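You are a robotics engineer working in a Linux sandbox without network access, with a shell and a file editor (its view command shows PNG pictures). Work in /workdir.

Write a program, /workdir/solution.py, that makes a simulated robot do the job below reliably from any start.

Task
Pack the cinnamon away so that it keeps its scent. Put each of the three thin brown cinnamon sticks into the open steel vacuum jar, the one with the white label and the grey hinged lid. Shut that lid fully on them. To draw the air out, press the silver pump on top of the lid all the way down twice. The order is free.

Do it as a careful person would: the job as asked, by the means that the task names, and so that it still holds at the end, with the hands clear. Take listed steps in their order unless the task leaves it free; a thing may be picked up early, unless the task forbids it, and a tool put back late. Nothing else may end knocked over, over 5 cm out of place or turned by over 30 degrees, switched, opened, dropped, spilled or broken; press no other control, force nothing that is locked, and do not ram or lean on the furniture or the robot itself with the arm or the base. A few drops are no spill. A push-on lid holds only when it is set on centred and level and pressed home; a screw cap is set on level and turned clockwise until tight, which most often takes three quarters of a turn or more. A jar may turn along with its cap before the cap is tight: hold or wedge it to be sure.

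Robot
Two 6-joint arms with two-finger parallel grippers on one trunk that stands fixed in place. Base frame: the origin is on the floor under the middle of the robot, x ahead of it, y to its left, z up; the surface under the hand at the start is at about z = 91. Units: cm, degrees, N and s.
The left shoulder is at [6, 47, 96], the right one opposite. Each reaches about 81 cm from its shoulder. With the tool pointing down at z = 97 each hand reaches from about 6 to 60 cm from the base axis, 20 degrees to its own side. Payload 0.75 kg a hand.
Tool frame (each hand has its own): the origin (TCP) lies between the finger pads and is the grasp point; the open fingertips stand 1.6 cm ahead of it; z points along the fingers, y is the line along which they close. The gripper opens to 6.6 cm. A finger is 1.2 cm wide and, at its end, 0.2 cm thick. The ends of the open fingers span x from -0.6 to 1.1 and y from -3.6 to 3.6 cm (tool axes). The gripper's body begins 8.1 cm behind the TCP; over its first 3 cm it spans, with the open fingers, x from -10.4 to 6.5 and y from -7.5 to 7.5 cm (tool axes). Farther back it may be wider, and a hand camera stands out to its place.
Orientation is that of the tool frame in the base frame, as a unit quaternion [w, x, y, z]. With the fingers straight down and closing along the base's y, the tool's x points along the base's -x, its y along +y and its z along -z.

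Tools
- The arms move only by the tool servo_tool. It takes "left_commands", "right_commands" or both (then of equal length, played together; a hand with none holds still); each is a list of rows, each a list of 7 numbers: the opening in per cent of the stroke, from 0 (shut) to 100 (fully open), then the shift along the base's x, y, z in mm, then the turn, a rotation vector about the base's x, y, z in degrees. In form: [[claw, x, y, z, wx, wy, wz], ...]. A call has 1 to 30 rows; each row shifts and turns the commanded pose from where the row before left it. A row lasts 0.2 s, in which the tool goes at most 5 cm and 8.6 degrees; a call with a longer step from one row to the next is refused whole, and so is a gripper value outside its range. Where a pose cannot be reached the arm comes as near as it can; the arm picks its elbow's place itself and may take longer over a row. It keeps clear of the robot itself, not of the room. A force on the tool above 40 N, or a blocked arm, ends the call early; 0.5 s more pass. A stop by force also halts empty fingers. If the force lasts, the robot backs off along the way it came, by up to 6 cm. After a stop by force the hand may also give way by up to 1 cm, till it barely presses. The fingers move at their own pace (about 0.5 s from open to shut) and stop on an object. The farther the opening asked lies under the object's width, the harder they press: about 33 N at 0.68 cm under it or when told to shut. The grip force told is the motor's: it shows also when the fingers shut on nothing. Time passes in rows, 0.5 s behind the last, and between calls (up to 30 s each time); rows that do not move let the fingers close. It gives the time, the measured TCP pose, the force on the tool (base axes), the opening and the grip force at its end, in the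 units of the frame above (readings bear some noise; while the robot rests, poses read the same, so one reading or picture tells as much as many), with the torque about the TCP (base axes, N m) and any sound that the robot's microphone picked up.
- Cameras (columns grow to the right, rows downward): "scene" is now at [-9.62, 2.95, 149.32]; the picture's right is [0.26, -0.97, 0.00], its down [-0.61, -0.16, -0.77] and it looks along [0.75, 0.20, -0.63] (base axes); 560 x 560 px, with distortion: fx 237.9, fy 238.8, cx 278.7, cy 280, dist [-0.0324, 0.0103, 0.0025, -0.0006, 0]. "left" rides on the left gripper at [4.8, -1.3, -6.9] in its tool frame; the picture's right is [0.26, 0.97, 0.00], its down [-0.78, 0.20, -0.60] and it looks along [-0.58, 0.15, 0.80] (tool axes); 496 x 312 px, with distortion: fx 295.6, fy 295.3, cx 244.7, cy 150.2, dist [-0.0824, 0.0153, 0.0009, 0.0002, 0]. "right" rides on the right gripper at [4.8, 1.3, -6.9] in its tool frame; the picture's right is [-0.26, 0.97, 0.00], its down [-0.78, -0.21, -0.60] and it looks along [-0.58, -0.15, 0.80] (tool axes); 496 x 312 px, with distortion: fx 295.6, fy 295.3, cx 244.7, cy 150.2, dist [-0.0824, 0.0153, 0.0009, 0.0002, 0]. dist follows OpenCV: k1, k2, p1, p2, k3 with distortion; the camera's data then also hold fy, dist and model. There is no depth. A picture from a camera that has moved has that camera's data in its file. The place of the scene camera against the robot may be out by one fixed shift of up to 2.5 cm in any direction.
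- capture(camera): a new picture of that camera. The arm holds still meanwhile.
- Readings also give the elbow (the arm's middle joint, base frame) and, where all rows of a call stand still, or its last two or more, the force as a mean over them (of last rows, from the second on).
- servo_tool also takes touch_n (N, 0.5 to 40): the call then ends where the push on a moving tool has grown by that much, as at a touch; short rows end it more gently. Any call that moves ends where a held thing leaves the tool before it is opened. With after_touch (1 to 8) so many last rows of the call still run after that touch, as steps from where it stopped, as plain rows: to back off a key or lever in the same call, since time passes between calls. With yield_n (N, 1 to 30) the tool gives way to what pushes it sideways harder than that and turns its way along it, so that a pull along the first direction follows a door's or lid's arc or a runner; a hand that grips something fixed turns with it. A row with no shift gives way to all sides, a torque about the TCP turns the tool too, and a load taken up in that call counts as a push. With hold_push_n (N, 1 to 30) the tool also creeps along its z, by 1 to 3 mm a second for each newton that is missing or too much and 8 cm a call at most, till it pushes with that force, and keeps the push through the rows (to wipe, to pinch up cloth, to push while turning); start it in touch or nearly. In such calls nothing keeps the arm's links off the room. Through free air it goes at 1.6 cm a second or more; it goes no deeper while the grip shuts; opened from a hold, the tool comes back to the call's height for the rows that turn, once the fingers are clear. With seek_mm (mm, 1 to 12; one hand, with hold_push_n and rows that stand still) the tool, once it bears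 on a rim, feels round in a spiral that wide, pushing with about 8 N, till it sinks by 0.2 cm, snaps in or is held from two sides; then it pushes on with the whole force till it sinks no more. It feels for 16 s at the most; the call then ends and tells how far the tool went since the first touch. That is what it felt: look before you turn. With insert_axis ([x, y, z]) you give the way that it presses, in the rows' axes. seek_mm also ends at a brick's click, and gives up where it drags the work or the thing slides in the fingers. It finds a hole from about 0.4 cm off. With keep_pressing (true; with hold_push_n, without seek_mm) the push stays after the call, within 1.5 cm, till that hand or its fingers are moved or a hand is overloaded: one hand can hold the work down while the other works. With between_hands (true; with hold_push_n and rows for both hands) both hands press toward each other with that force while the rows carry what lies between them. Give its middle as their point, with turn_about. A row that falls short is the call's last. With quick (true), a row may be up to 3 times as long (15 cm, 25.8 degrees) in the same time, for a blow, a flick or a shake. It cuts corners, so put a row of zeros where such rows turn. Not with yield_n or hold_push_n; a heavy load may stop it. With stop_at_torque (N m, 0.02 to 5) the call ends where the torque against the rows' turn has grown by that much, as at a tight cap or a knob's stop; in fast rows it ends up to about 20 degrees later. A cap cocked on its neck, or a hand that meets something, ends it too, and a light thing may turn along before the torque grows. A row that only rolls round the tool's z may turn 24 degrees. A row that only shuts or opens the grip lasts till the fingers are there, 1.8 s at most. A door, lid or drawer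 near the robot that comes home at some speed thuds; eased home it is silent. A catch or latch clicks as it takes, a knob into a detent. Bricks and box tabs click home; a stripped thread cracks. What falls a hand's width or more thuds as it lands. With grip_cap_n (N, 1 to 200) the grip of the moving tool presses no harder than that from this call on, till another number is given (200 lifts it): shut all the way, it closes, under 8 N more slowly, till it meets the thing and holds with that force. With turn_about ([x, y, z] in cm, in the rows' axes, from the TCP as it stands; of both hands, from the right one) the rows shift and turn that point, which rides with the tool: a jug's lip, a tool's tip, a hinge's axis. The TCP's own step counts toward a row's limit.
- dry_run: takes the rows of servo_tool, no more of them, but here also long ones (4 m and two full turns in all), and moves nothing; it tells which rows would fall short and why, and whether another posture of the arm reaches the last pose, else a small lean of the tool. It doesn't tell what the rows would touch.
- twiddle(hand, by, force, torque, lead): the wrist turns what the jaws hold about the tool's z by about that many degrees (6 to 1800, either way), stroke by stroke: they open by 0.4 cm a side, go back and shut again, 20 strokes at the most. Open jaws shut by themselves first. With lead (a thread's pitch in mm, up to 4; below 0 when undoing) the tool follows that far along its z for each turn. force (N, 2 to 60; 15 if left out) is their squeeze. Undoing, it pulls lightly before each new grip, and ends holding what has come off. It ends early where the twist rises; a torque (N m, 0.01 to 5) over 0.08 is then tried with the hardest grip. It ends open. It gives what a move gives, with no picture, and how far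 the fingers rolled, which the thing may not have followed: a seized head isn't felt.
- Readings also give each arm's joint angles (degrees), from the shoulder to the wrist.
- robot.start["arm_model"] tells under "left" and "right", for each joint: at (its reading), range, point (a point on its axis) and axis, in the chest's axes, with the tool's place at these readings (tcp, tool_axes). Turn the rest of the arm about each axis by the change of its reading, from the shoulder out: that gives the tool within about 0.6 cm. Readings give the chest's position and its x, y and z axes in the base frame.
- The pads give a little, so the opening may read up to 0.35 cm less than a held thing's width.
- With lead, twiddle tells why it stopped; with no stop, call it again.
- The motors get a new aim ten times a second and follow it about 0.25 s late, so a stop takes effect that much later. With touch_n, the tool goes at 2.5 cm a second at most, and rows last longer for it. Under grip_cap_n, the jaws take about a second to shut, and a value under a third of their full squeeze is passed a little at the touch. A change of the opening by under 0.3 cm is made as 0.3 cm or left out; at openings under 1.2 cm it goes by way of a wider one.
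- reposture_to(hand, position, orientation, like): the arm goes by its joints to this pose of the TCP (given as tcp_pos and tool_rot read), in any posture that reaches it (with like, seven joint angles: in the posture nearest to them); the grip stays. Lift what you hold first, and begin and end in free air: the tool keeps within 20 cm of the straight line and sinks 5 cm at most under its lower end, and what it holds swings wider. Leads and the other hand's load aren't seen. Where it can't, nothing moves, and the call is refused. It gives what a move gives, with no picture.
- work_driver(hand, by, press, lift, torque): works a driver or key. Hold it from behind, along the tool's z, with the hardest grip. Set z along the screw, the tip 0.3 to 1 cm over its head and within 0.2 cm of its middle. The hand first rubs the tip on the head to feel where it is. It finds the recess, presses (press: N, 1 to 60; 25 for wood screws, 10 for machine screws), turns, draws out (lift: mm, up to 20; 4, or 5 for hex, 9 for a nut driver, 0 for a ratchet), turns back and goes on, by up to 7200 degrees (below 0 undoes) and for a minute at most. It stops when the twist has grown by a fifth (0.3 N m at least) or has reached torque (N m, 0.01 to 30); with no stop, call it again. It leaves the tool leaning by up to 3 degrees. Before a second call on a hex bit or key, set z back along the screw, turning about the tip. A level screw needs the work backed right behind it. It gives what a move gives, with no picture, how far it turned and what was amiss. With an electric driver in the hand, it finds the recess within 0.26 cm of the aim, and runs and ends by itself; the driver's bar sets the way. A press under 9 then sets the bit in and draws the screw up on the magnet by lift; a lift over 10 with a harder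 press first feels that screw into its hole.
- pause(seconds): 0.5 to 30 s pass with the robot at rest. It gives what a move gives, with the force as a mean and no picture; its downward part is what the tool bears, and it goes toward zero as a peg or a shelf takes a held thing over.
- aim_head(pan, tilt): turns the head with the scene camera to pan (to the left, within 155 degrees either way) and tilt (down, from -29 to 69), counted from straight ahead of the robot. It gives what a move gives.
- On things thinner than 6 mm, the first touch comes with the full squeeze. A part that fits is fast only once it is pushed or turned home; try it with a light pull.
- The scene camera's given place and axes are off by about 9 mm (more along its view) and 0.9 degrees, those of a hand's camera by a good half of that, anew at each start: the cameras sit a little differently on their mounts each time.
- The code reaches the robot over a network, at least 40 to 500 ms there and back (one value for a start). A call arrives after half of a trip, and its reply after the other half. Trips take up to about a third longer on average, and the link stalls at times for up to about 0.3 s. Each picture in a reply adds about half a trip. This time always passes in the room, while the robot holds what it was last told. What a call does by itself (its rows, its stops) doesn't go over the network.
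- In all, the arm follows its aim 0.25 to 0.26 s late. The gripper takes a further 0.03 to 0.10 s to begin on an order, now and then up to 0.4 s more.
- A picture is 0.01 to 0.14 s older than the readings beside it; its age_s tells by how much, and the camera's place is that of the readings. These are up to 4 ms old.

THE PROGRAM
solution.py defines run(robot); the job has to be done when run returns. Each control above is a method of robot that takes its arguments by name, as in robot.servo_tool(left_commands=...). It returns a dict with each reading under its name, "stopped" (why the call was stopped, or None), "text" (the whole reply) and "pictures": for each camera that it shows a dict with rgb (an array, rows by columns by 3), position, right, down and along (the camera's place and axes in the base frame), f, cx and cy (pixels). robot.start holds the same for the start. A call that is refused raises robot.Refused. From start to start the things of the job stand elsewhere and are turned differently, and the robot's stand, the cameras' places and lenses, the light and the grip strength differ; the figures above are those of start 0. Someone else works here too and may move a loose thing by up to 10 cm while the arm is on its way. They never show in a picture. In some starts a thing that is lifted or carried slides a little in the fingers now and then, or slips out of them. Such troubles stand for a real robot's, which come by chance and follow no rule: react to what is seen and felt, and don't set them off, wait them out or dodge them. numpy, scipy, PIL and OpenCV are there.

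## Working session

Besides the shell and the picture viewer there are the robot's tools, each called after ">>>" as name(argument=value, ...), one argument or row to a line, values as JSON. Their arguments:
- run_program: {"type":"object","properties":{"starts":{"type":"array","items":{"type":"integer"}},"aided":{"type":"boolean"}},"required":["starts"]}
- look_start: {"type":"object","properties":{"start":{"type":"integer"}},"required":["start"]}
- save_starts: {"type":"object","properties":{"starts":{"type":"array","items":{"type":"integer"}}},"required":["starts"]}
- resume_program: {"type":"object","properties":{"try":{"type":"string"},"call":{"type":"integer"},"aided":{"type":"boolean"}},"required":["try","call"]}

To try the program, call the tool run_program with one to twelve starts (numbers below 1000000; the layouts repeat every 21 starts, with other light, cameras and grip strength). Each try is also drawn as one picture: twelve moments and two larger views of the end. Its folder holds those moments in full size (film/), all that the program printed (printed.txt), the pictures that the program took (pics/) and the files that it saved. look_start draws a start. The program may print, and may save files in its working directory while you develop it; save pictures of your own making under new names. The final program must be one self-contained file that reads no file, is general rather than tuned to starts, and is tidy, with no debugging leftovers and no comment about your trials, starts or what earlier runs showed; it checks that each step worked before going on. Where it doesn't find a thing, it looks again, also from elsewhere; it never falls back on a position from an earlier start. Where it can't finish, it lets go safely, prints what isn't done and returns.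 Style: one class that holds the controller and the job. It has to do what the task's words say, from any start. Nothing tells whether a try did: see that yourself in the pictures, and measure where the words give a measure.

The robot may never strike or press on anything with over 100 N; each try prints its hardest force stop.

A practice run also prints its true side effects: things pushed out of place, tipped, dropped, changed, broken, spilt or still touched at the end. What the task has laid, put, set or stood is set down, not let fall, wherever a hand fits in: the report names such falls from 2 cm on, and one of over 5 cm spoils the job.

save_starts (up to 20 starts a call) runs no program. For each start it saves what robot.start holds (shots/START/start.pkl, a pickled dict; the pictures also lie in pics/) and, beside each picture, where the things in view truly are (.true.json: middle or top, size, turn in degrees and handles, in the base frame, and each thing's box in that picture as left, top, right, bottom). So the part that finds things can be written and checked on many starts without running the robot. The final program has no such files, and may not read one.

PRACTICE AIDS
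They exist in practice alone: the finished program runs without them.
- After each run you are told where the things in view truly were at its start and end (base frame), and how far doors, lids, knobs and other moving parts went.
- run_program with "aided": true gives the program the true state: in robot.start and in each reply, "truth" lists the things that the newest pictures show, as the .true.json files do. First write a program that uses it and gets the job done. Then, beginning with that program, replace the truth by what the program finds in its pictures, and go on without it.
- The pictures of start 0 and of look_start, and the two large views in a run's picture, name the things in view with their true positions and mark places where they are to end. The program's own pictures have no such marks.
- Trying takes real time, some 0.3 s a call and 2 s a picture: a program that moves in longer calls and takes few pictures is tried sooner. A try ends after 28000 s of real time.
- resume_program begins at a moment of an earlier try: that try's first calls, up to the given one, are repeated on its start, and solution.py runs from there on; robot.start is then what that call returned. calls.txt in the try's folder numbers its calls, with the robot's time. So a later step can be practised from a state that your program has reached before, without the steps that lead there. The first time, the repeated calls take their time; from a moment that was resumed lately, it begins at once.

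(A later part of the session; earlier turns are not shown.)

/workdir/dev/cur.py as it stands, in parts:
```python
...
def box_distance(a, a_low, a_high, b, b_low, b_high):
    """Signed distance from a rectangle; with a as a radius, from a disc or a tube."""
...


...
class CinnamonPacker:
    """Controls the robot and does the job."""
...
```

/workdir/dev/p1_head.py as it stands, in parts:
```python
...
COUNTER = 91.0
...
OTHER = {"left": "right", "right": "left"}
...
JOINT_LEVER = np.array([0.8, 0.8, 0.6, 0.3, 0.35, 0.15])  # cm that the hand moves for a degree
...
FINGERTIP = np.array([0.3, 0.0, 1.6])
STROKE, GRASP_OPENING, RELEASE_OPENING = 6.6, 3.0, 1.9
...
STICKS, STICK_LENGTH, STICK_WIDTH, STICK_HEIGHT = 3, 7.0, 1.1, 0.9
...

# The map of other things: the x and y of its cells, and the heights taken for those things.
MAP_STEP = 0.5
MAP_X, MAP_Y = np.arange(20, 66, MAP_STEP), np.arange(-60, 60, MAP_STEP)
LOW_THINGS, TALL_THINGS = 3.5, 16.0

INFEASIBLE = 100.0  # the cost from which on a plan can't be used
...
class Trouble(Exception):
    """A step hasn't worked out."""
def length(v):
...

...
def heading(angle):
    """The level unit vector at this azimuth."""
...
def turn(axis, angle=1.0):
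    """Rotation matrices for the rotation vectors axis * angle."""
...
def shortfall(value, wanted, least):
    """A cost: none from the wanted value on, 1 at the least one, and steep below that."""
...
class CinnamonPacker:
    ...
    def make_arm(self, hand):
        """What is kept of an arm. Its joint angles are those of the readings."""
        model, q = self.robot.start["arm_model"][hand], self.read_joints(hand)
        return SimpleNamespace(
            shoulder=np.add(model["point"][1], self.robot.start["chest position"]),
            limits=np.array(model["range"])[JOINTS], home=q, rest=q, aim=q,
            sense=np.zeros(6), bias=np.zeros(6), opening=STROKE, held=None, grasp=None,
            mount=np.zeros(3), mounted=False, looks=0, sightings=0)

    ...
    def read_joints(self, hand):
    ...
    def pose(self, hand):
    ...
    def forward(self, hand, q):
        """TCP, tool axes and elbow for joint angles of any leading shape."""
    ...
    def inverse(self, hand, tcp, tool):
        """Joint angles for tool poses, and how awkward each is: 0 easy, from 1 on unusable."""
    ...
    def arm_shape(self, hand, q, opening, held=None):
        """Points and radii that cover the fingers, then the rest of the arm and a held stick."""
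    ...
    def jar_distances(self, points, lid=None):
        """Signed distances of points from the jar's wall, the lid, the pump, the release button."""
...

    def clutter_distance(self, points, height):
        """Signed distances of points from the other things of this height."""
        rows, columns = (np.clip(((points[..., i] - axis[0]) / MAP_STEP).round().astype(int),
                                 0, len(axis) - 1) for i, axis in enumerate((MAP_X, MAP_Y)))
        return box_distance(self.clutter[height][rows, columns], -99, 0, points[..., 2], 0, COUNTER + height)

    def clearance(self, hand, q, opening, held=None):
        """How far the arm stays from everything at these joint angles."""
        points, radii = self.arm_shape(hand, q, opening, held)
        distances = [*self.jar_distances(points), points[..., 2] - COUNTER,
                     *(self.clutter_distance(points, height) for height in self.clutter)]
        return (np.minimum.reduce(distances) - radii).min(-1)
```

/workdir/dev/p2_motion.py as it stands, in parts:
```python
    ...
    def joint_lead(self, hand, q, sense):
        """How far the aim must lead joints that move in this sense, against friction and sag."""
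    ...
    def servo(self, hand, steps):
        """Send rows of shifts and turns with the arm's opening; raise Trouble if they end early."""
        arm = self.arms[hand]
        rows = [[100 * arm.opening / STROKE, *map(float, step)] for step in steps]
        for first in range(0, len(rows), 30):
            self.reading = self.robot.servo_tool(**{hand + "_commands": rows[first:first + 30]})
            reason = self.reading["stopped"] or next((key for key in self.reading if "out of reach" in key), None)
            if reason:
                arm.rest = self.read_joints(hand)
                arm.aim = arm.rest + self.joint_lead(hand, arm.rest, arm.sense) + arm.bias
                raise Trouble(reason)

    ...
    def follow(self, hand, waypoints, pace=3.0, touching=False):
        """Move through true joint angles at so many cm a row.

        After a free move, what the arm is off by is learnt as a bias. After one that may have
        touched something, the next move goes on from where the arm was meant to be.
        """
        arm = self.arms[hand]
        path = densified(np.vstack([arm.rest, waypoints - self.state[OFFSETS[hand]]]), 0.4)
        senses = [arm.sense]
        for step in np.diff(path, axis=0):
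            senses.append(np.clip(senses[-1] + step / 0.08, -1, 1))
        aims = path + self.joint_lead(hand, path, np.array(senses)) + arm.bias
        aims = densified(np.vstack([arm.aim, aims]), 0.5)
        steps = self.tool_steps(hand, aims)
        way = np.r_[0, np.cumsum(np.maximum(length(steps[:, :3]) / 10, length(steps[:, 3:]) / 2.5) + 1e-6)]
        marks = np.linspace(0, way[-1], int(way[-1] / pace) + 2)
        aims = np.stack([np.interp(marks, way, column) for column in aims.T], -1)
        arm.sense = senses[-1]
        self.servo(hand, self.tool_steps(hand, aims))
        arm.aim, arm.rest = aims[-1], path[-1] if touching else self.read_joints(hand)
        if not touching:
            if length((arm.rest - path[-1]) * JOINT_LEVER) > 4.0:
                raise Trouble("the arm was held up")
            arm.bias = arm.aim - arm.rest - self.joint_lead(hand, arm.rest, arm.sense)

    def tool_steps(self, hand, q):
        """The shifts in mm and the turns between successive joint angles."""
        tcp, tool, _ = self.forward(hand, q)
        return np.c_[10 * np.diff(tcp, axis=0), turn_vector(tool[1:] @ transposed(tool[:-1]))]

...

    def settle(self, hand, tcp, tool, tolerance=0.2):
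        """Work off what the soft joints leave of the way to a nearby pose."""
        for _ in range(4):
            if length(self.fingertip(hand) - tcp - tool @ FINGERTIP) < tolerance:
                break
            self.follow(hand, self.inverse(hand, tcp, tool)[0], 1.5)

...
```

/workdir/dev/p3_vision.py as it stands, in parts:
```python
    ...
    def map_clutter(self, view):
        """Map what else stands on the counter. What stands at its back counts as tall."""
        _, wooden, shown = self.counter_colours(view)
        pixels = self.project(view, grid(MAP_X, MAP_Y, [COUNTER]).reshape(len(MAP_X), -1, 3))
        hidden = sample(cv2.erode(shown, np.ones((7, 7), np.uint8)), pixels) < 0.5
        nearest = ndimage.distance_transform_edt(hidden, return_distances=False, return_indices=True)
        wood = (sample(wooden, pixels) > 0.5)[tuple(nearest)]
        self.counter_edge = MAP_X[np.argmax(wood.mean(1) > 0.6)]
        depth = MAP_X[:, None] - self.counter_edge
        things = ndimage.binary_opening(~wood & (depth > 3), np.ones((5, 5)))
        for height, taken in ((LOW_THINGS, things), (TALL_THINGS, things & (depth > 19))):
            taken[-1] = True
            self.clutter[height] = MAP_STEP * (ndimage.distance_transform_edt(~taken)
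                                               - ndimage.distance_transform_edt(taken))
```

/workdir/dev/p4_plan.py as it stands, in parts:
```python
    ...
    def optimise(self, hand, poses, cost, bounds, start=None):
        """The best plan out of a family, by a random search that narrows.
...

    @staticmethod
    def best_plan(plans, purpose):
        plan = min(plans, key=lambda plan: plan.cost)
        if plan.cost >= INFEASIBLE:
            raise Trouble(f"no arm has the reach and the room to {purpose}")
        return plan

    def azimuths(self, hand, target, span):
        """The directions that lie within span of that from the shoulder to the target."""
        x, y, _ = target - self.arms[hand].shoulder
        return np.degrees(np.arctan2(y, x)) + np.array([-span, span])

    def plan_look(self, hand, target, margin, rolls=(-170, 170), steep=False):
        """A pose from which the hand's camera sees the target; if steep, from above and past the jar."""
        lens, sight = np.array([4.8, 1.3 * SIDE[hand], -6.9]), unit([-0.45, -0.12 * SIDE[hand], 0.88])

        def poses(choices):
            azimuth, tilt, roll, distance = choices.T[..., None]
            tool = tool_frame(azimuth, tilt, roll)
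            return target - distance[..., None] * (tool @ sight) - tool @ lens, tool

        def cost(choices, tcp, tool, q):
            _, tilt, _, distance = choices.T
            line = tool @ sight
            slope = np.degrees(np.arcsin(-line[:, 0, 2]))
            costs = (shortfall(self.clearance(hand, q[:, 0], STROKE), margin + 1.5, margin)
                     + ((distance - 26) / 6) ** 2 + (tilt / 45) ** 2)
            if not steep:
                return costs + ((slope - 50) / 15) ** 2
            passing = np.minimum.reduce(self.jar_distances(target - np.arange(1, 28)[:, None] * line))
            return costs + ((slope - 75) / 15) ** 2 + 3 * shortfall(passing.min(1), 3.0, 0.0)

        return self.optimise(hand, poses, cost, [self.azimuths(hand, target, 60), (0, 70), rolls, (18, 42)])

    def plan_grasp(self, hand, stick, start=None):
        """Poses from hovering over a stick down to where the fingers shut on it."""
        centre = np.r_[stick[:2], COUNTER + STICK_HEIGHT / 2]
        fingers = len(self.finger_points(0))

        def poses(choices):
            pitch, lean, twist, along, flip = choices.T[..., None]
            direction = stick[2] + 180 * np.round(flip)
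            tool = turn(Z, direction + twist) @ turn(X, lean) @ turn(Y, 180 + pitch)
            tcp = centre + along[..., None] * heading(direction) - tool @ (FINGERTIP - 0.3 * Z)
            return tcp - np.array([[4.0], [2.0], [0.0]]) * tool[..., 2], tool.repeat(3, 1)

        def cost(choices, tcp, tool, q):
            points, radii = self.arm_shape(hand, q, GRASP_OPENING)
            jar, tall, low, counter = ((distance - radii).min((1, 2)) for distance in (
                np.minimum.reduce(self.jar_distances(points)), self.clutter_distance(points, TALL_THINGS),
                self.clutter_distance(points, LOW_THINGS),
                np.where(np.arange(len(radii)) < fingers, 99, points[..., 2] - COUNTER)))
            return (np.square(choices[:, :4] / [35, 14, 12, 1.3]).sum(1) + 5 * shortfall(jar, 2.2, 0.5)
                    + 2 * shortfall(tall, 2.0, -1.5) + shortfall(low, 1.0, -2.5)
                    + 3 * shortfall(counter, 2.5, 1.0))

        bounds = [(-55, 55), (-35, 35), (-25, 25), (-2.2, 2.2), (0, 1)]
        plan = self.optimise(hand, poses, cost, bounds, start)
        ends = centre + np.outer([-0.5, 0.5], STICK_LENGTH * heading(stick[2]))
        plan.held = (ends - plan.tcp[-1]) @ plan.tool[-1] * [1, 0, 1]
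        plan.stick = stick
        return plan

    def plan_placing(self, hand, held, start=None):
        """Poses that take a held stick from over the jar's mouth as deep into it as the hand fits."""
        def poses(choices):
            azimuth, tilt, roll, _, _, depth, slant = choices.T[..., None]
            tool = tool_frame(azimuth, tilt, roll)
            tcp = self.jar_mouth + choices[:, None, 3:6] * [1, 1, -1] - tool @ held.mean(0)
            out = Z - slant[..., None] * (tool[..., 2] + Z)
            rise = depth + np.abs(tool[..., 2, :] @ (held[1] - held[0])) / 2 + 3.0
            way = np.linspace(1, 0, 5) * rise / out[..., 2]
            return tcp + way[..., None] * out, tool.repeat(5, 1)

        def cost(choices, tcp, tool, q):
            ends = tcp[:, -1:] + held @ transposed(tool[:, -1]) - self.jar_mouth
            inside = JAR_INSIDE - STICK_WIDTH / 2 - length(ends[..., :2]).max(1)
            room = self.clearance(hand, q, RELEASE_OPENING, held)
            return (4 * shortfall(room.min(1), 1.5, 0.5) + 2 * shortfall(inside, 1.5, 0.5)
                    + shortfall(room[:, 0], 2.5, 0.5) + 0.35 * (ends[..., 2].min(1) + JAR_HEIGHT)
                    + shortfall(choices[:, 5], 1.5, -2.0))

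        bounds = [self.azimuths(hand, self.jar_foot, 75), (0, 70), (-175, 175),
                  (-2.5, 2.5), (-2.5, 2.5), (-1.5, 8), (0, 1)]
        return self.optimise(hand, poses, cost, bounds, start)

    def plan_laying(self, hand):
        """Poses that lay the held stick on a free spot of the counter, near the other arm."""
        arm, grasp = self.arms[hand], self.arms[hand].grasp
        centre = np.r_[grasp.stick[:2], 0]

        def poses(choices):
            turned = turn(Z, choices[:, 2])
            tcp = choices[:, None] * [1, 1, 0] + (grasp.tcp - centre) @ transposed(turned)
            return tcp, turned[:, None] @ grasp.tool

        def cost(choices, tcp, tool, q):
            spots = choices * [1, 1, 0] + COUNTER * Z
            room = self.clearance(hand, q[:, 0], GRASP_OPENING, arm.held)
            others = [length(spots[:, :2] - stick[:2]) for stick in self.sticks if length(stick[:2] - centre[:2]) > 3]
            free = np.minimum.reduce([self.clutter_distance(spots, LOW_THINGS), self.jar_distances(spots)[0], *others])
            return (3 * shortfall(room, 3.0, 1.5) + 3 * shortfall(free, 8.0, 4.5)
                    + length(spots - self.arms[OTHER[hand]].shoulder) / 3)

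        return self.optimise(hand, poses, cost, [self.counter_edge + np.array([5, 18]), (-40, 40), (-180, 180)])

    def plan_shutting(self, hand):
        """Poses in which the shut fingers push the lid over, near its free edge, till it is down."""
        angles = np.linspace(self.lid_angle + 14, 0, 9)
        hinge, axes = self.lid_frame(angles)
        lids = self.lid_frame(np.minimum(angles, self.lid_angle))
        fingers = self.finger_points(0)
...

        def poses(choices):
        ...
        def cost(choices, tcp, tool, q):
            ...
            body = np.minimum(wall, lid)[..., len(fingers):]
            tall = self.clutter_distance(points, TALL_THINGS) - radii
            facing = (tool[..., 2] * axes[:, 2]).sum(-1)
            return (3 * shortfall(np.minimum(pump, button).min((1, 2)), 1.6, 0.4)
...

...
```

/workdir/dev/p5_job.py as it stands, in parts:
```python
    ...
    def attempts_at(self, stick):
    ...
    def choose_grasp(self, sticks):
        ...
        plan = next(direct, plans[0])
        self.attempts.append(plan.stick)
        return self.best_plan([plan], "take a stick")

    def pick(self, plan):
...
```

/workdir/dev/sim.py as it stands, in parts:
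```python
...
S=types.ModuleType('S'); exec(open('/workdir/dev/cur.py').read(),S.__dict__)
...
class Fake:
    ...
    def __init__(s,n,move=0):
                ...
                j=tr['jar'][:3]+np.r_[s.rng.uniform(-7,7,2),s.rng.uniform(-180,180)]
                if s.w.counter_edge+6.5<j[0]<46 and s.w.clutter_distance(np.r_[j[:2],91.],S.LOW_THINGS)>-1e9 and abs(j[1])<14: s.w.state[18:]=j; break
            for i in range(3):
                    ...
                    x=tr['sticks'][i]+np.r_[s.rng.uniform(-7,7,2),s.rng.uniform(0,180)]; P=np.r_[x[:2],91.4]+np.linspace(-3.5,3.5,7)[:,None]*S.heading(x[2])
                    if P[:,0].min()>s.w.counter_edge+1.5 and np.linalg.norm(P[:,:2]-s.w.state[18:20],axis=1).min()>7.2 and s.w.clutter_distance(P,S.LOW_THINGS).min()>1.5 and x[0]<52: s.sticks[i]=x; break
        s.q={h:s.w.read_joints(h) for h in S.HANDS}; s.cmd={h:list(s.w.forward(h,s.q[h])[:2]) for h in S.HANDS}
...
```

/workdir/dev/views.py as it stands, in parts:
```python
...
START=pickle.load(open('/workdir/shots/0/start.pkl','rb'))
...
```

```bash
cd /workdir; for s in 23 24 26 27 31 34; do echo == $s; awk '/> shut_lid/{p=1} /<shut_lid/{if(p)exit} p' runs/010_start$s/log.txt | grep -e "follow " -e TEXT -e press | tail -7 | sed -e 's/follow.* tip/tip/' | cut -c1-130; done
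```

```text
== 23
  tip [ 35.56  -6.92 111.2 ] err [-0.17  0.11 -0.14] F [-1.4, 5.0, 0.6] w 0.0 t 216.2
  tip [ 34.32  -7.73 108.99] err [ 0.07 -0.03 -0.03] F [-6.9, 14.3, -6.0] w 0.0 t 217.4
  > press left [ 32.82  -7.27 107.3 ] arr(3, 3) 0.15 0.50 3 t=217
    tip [ 33.37  -8.   106.28] err [-0.01  0.1   0.27] F [-5.2, 12.0, -1.0] w 0.0 t 222.7
    tip [ 33.33  -8.26 106.27] err [-0.05 -0.16  0.76] F [1.4, -2.8, 10.5] w 0.0 t 223.9
  <press -> True 
  tip [ 32.52  -5.87 108.81] err [ 0.09 -0.06  0.04] F [7.9, -17.2, 4.2] w 0.0 t 225.9
== 24
  tip [ 32.82  -9.25 109.03] err [-0.05 -0.16  0.02] F [13.4, 8.3, 5.6] w 0.0 t 199.3
  > press right [ 31.64  -9.93 107.33] arr(3, 3) 0.15 0.50 3 t=199
    TEXT heard: thud
    tip [ 31.99  -9.12 106.18] err [ 0.08 -0.07  0.19] F [7.1, 1.6, 12.9] w 0.0 t 206.1
    tip [ 31.99  -9.02 106.08] err [0.08 0.03 0.59] F [3.8, 0.8, 13.3] w 0.0 t 207.7
  <press -> True 
  tip [ 31.62 -11.45 108.91] err [-0.08 -0.07  0.01] F [-0.7, 2.0, -8.7] w 0.0 t 209.6
== 26
  tip [ 39.36   4.05 109.07] err [ 0.09 -0.03  0.06] F [-8.0, -22.1, -9.2] w 0.0 t 190.9
  > press right [ 38.42   4.63 107.34] arr(3, 3) 0.15 0.50 3 t=191
    TEXT heard: thud
    tip [ 39.28   5.05 106.12] err [-0.03  0.01  0.09] F [-4.5, -10.3, 2.7] w 0.0 t 197.0
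    tip [ 39.28   5.11 106.16] err [-0.03  0.08  0.62] F [1.0, 3.4, 8.8] w 0.0 t 198.1
  <press -> True 
  tip [ 37.2    3.99 108.41] err [ 0.1   0.23 -0.32] F [8.5, 21.5, 3.4] w 0.0 t 200.2
== 27
  tip [ 37.03  -2.69 108.88] err [-0.05 -0.01 -0.11] F [-7.0, -18.4, -9.1] w 0.0 t 254.8
  > press right [ 36.16  -1.8  107.38] arr(3, 3) 0.15 0.50 3 t=255
    TEXT heard: thud
    tip [ 37.05  -1.67 106.23] err [0.02 0.05 0.23] F [0.6, 1.8, 8.1] w 0.0 t 260.7
    tip [ 37.05  -1.67 106.18] err [0.02 0.06 0.68] F [0.4, 2.2, 12.7] w 0.0 t 262.5
  <press -> True 
  tip [ 34.7   -2.03 108.68] err [-0.08  0.25 -0.24] F [0.1, -2.1, -9.6] w 0.0 t 264.9
== 31
  tip [ 33.6    4.47 109.33] err [-0.01 -0.07  0.32] F [-5.2, -13.6, -2.8] w 0.0 t 193.4
  > press right [ 32.57   4.93 107.38] arr(3, 3) 0.15 0.50 3 t=193
    TEXT heard: thud
    tip [ 33.36   5.4  106.28] err [ 0.08 -0.05  0.28] F [2.2, 1.2, 9.0] w 0.0 t 199.7
    tip [ 33.36   5.51 106.28] err [0.09 0.07 0.78] F [2.2, 5.3, 14.8] w 0.0 t 201.2
  <press -> True 
  tip [ 31.43   3.94 108.26] err [-0.07  0.06 -0.63] F [0.4, -0.4, -8.8] w 0.0 t 203.2
== 34
  tip [ 39.45  -6.14 111.2 ] err [-0.09 -0.2  -0.08] F [14.5, 11.5, 7.3] w 0.0 t 194.5
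  tip [ 38.01  -5.36 109.  ] err [0.02 0.15 0.04] F [3.8, 1.8, 8.5] w 0.0 t 196.4
  > press right [ 36.62  -6.03 107.32] arr(3, 3) 0.15 0.50 3 t=196
    tip [ 37.24  -5.18 106.27] err [0.16 0.08 0.31] F [7.9, 3.2, 13.2] w 0.0 t 201.4
    tip [ 37.23  -5.1  106.27] err [0.15 0.17 0.81] F [8.8, 4.8, 17.3] w 0.0 t 202.9
  <press -> True 
  tip [ 36.31  -7.38 108.87] err [-0.12  0.03 -0.08] F [-0.5, 0.4, -8.5] w 0.0 t 205.1
```

```bash
cd /workdir; python3 - <<'EOF'
def sub(p, a, b):
    s=open(p).read(); assert s.count(a)==1, (p, a, s.count(a)); open(p,'w').write(s.replace(a,b))
p='dev/p1_head.py'
sub(p,'''# The map of other things: the x and y of its cells, and the heights taken for those things.
''','''# The map of other things: the x and y of its cells, and its layers from bottom to top over the
# counter. Appliances stand behind the working depth, and their handles may reach out to it.
''')
sub(p,"LOW_THINGS, TALL_THINGS = 3.5, 16.0\n","LOW_THINGS, APPLIANCES, HANDLES = (-9.0, 3.5), (-9.0, 17.0), (7.2, 9.8)\nWORKING_DEPTH = 19.0\n")
sub(p,'''    def clutter_distance(self, points, height):
        """Signed distances of points from the other things of this height."""''','''    def clutter_distance(self, points, layer):
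        """Signed distances of points from the other things in a layer of the map."""''')
sub(p,"self.clutter[height][rows, columns], -99, 0, points[..., 2], 0, COUNTER + height)","self.clutter[layer][rows, columns], -99, 0, points[..., 2] - COUNTER, *layer)")
sub(p,"self.clutter_distance(points, height) for height in self.clutter","self.clutter_distance(points, layer) for layer in self.clutter")
sub(p,"sense=np.zeros(6), bias=np.zeros(6), opening","sense=np.zeros(6), bias=np.zeros(6), upset=False, opening")
p='dev/p3_vision.py'
s=open(p).read(); a=s.index("        for height, taken in")
s=s[:a]+'''        appliances = things & (depth > WORKING_DEPTH)
        handles = (appliances & (depth < WORKING_DEPTH + 14)).any(0) & (depth > WORKING_DEPTH)
        for layer, taken in ((LOW_THINGS, things), (APPLIANCES, appliances), (HANDLES, handles)):
            taken[-1] = True
            self.clutter[layer] = MAP_STEP * (ndimage.distance_transform_edt(~taken)
                                              - ndimage.distance_transform_edt(taken))
'''
s=s.replace('"""Map what else stands on the counter. What stands at its back counts as tall."""','"""Find the counter\'s front edge and map what else stands on it."""')
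open(p,'w').write(s)

p='dev/p2_motion.py'
sub(p,'''                arm.rest = self.read_joints(hand)
                arm.aim = arm.rest + self.joint_lead(hand, arm.rest, arm.sense) + arm.bias
                raise''','''                arm.rest = arm.aim = self.read_joints(hand)
                arm.bias, arm.upset = np.zeros(6), True
                raise''')
sub(p,'''        arm.aim, arm.rest = aims[-1], path[-1] if touching else self.read_joints(hand)
        if not touching:
            if length((arm.rest - path[-1]) * JOINT_LEVER) > 4.0:
                raise Trouble("the arm was held up")
            arm.bias = arm.aim - arm.rest - self.joint_lead(hand, arm.rest, arm.sense)
''','''        arm.aim, arm.rest = aims[-1], path[-1]
        if touching:
            return
        reached = self.read_joints(hand)
        if not arm.upset and length(self.forward(hand, reached)[0] - self.forward(hand, arm.rest)[0]) > 1.3:
            arm.upset = True
            raise Trouble("the arm was held up")
        arm.rest, arm.upset = reached, False
        arm.bias = arm.aim - reached - self.joint_lead(hand, reached, arm.sense)
''')
sub(p,'''        After a free move, what the arm is off by is learnt as a bias. After one that may have
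        touched something, the next move goes on from where the arm was meant to be.
''','''        After a free move, what the arm is off by is learnt as a bias. If that is much, it has met
        something, unless a stop has just upset its aim. After a move that may have touched
        something, the next one goes on from where the arm was meant to be.
''')
sub(p,'''tolerance=0.2):
        """Work off what the soft joints leave of the way to a nearby pose."""
        for _ in range(4):''','''tolerance=0.3):
        """Work off what the soft joints leave of the way to a nearby pose."""
        for _ in range(3):''')

p='dev/p4_plan.py'
s=open(p).read(); a=s.index("    def plan_grasp("); b=s.index("    def plan_placing(")
s=s[:a]+'''    @staticmethod
    def grasp_poses(place, direction, pitch, lean, twist, along):
        """Poses from hovering over a stick down to where the fingers shut on it."""
        tool = turn(Z, direction + twist) @ turn(X, lean) @ turn(Y, 180 + pitch)
        centre = np.insert(place, 2, COUNTER + STICK_HEIGHT / 2, axis=-1)
        tcp = centre + along[..., None] * heading(direction) - tool @ (FINGERTIP - 0.3 * Z)
        return tcp - np.array([[4.0], [2.0], [0.0]]) * tool[..., 2], tool.repeat(3, 1)

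    def grasp_crowding(self, hand, q, caution=0.0):
        """The cost of how near grasp poses come to other things."""
        points, radii = self.arm_shape(hand, q, GRASP_OPENING)
        jar, handles, appliances, low, counter = ((distance - radii).min((1, 2)) for distance in (
            np.minimum.reduce(self.jar_distances(points)),
            *(self.clutter_distance(points, layer) for layer in (HANDLES, APPLIANCES, LOW_THINGS)),
            np.where(radii > 0, points[..., 2] - COUNTER, 99)))
        return (5 * shortfall(jar, 2.2 + caution, 0.5) + 5 * shortfall(handles, 2.5 + caution, 0.5)
                + 2 * shortfall(appliances, 2.0 + caution, -1.5) + shortfall(low, 1.0 + caution, -2.5)
                + 3 * shortfall(counter, 2.5, 1.0))

    def plan_grasp(self, hand, stick, start=None):
        """The grasp of a stick that is most nearly upright and leaves room; more room at each try."""
        def poses(choices):
            *grasp, flip = choices.T[..., None]
            return self.grasp_poses(stick[:2], stick[2] + 180 * np.round(flip), *grasp)

        def cost(choices, tcp, tool, q):
            return (np.square(choices[:, :4] / [35, 14, 12, 1.3]).sum(1)
                    + self.grasp_crowding(hand, q, 0.8 * self.attempts_at(stick)))

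        bounds = [(-55, 55), (-35, 35), (-25, 25), (-2.2, 2.2), (0, 1)]
        plan = self.optimise(hand, poses, cost, bounds, start)
        ends = np.r_[stick[:2], COUNTER + STICK_HEIGHT / 2] + np.outer([-0.5, 0.5], STICK_LENGTH * heading(stick[2]))
        plan.held = (ends - plan.tcp[-1]) @ plan.tool[-1] * [1, 0, 1]
        plan.stick = stick
        return plan

'''+s[b:]
a=s.index("    def plan_laying("); b=s.index("    def plan_shutting(")
s=s[:a]+'''    def plan_laying(self, hand):
        """Poses that lay the held stick on a free spot, if possible within the other hand's reach."""
        grasp, other = self.arms[hand].grasp, OTHER[hand]
        rest = [stick[:2] for stick in self.sticks if length((stick - grasp.stick)[:2]) > 2]

        def poses(choices):
            pitch, _, _, along, _ = grasp.choice
            direction, lean = choices.T[2:4, :, None]
            return self.grasp_poses(choices[:, None, :2], direction, pitch, lean, 0.0, along)

        def cost(choices, tcp, tool, q):
            direction, lean, *regrasp, flip = choices.T[2:, :, None]
            q_other, awkward = self.inverse(other, *self.grasp_poses(
                choices[:, None, :2], direction + 180 * np.round(flip), *regrasp, 0.0, np.zeros(1)))
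            taking = 3 * shortfall(-awkward.max(1), 0, -1) + self.grasp_crowding(other, q_other)
            spots = np.insert(choices[:, :2], 2, COUNTER, axis=1)
            room = np.minimum.reduce([self.clutter_distance(spots, LOW_THINGS), self.jar_distances(spots)[0],
                                      *(length(choices[:, :2] - place) for place in rest)])
            return (self.grasp_crowding(hand, q) + 3 * shortfall(room, 6.0, 4.0) + 8 * np.log1p(taking)
                    + np.square(choices[:, 3:6] / [20, 35, 14]).sum(1))

        return self.optimise(hand, poses, cost, [self.counter_edge + np.array([4, 17]), (-35, 35), (-180, 180),
                                                 (-35, 35), (-55, 55), (-30, 30), (0, 1)])

'''+s[b:]
s=s.replace('''            tall = self.clutter_distance(points, TALL_THINGS) - radii
''','''            tall = self.clutter_distance(points, APPLIANCES) - radii
''')
open(p,'w').write(s)
p='dev/p5_job.py'
sub(p,'''        self.attempts.append(plan.stick)
        return self.best_plan([plan], "take a stick")
''','''        self.attempts.append(plan.stick)
        return self.best_plan([plan], "take a stick")
''')
EOF
grep -n TALL_THINGS dev/p*.py dev/sim.py; sed -i 's/S.LOW_THINGS).min()>1.5 and x\[0\]<52/S.LOW_THINGS).min()>1.5 and x[0]<s.w.counter_edge+19.5/; s/j\[0\]<46 and/j[0]<s.w.counter_edge+13.5 and/' dev/sim.py; dev/build.sh; cat > dev/t_grasp.py <<'EOF'
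import sys; A=sys.argv; sys.argv=['x']; exec(open('/workdir/dev/sim.py').read().split("if __name__")[0])
np.set_printoptions(suppress=True, precision=0, linewidth=200)
for n in range(int(A[1]),int(A[2])):
    f=Fake(n,0); c=f.w; out=[]
    for x in f.sticks:
        ps=[c.plan_grasp(h,np.r_[x,1]) for h in S.HANDS]; p=min(ps,key=lambda p:p.cost)
        P,r=c.arm_shape(p.hand,p.q,3.0); hd=(c.clutter_distance(P,S.HANDLES)-r).min(); jd=(np.minimum.reduce(c.jar_distances(P))-r).min()
        pc=c.plan_placing(p.hand,p.held).cost
        if p.cost>1.5 or pc>5: out.append(f'{x[:2]} {p.hand[0]} {p.cost:.1f} {p.choice[:4]} h{hd:.1f} j{jd:.1f} place {pc:.1f}')
    print(n,' | '.join(out),flush=True)
EOF
(OMP_NUM_THREADS=1 timeout 550 python3 dev/t_grasp.py 0 11 > /tmp/a.txt 2>&1 &  OMP_NUM_THREADS=1 timeout 550 python3 dev/t_grasp.py 11 21 > /tmp/b.txt 2>&1; wait); cat /tmp/a.txt /tmp/b.txt
```

```text
1265 cur.py
0 [46. 19.] l 3.0 [-41.   3.   8.  -1.] h2.0 j9.0 place 2.2
1 [45. 15.] l 2.0 [-41.  -7.  -6.  -0.] h3.8 j2.0 place 2.7
2 
3 
4 [45. 13.] l 5.5 [-12. -27.  -7.  -0.] h1.5 j1.9 place 3.2
5 [50. 24.] l 1.7 [36.  4. -3.  0.] h2.0 j5.7 place 2.7 | [ 43. -10.] r 2.2 [34. -7.  4.  0.] h9.7 j1.7 place 4.0
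6 
7 
8 [46.  4.] l 5.4 [-44. -15. -15.  -0.] h3.2 j1.6 place 4.1
9 
10 [ 47. -12.] r 1.5 [35.  2.  3.  0.] h2.9 j1.9 place 3.1
11 
12 [ 47. -15.] r 3.6 [-39.  15.  -5.  -0.] h2.3 j1.8 place 2.3
13 
14 [ 42. -17.] r 2.4 [36.  1. -5. -0.] h2.3 j2.0 place 2.8
15 
16 
17 [ 46. -16.] r 4.6 [-27. -20.  -5.  -1.] h1.5 j4.7 place 2.7
18 
19 [50. 19.] l 4.8 [-18. -25.  -1.  -0.] h1.5 j6.3 place 3.3
20 [31. -8.] l 2.2 [ 35. -11.   7.   0.] h8.1 j2.0 place 3.8
```

```bash
cd /workdir/dev; cat > t_contact.py <<'EOF'
from views import *
c=S.CinnamonPacker(NS(start=START))
for name,q,tip,edge,h in (('23',[43.24,29.14,74.61,-0.66,74.51,-156.9],(42.79,12.94,91.5),28,(47.83,4.47)),('22a',[35.63,23.1,85.75,11,61.43,-136.99],(44.57,15.45,92.87),27,(47.3,4.33)),
  ('22b',[30.67,27.91,69.93,17.74,81.66,-139.35],(45.56,16.21,94.76),27,(47.3,4.33)),('25',[37.03,25.97,71.73,7.88,76.21,80.45],(44.76,15.37,96.3),27.5,(48.0,4.42)),('40',[31.94,27.94,68.02,0.72,78.5,109.87],(49.56,19.55,94.87),32.5,(52.9,9))):
    tcp,tool,_=c.forward('left',np.array(q)); qq=c.inverse('left',tip-tool@S.FINGERTIP,tool)[0]; P,r=c.arm_shape('left',qq,3.0)
    d=S.box_distance(edge+19.25-P[:,0],-99,0,P[:,2]-91,7.2,9.8)-r
    A=np.r_[h,99.5]; rel=P-A; rel[:,1]=np.maximum(abs(rel[:,1])-11,0); e=np.linalg.norm(rel,axis=1)-1.1-r
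    i=e.argmin(); print(name,'layer %.2f'%d.min(),'tube %.2f'%e.min(),i,P[i],(P[i]-(tip-tool@S.FINGERTIP))@tool)
EOF
python3 t_contact.py
```

```text
23 layer -1.76 tube -1.47 124 [ 47.38  12.64 100.74] [ 5.  -1.3 -7.5]
22a layer -1.14 tube -0.98 81 [47.38 13.79 99.59] [ 2.67  3.76 -4.4 ]
22b layer -1.24 tube -0.55 59 [46.78 14.21 99.34] [ 0.2   3.23 -2.4 ]
25 layer -1.08 tube -0.92 37 [47.83 14.93 99.44] [-1.2  -2.87 -1.4 ]
40 layer -0.85 tube -0.50 53 [52.43 19.23 99.13] [ 0.2  -3.23 -2.4 ]
```

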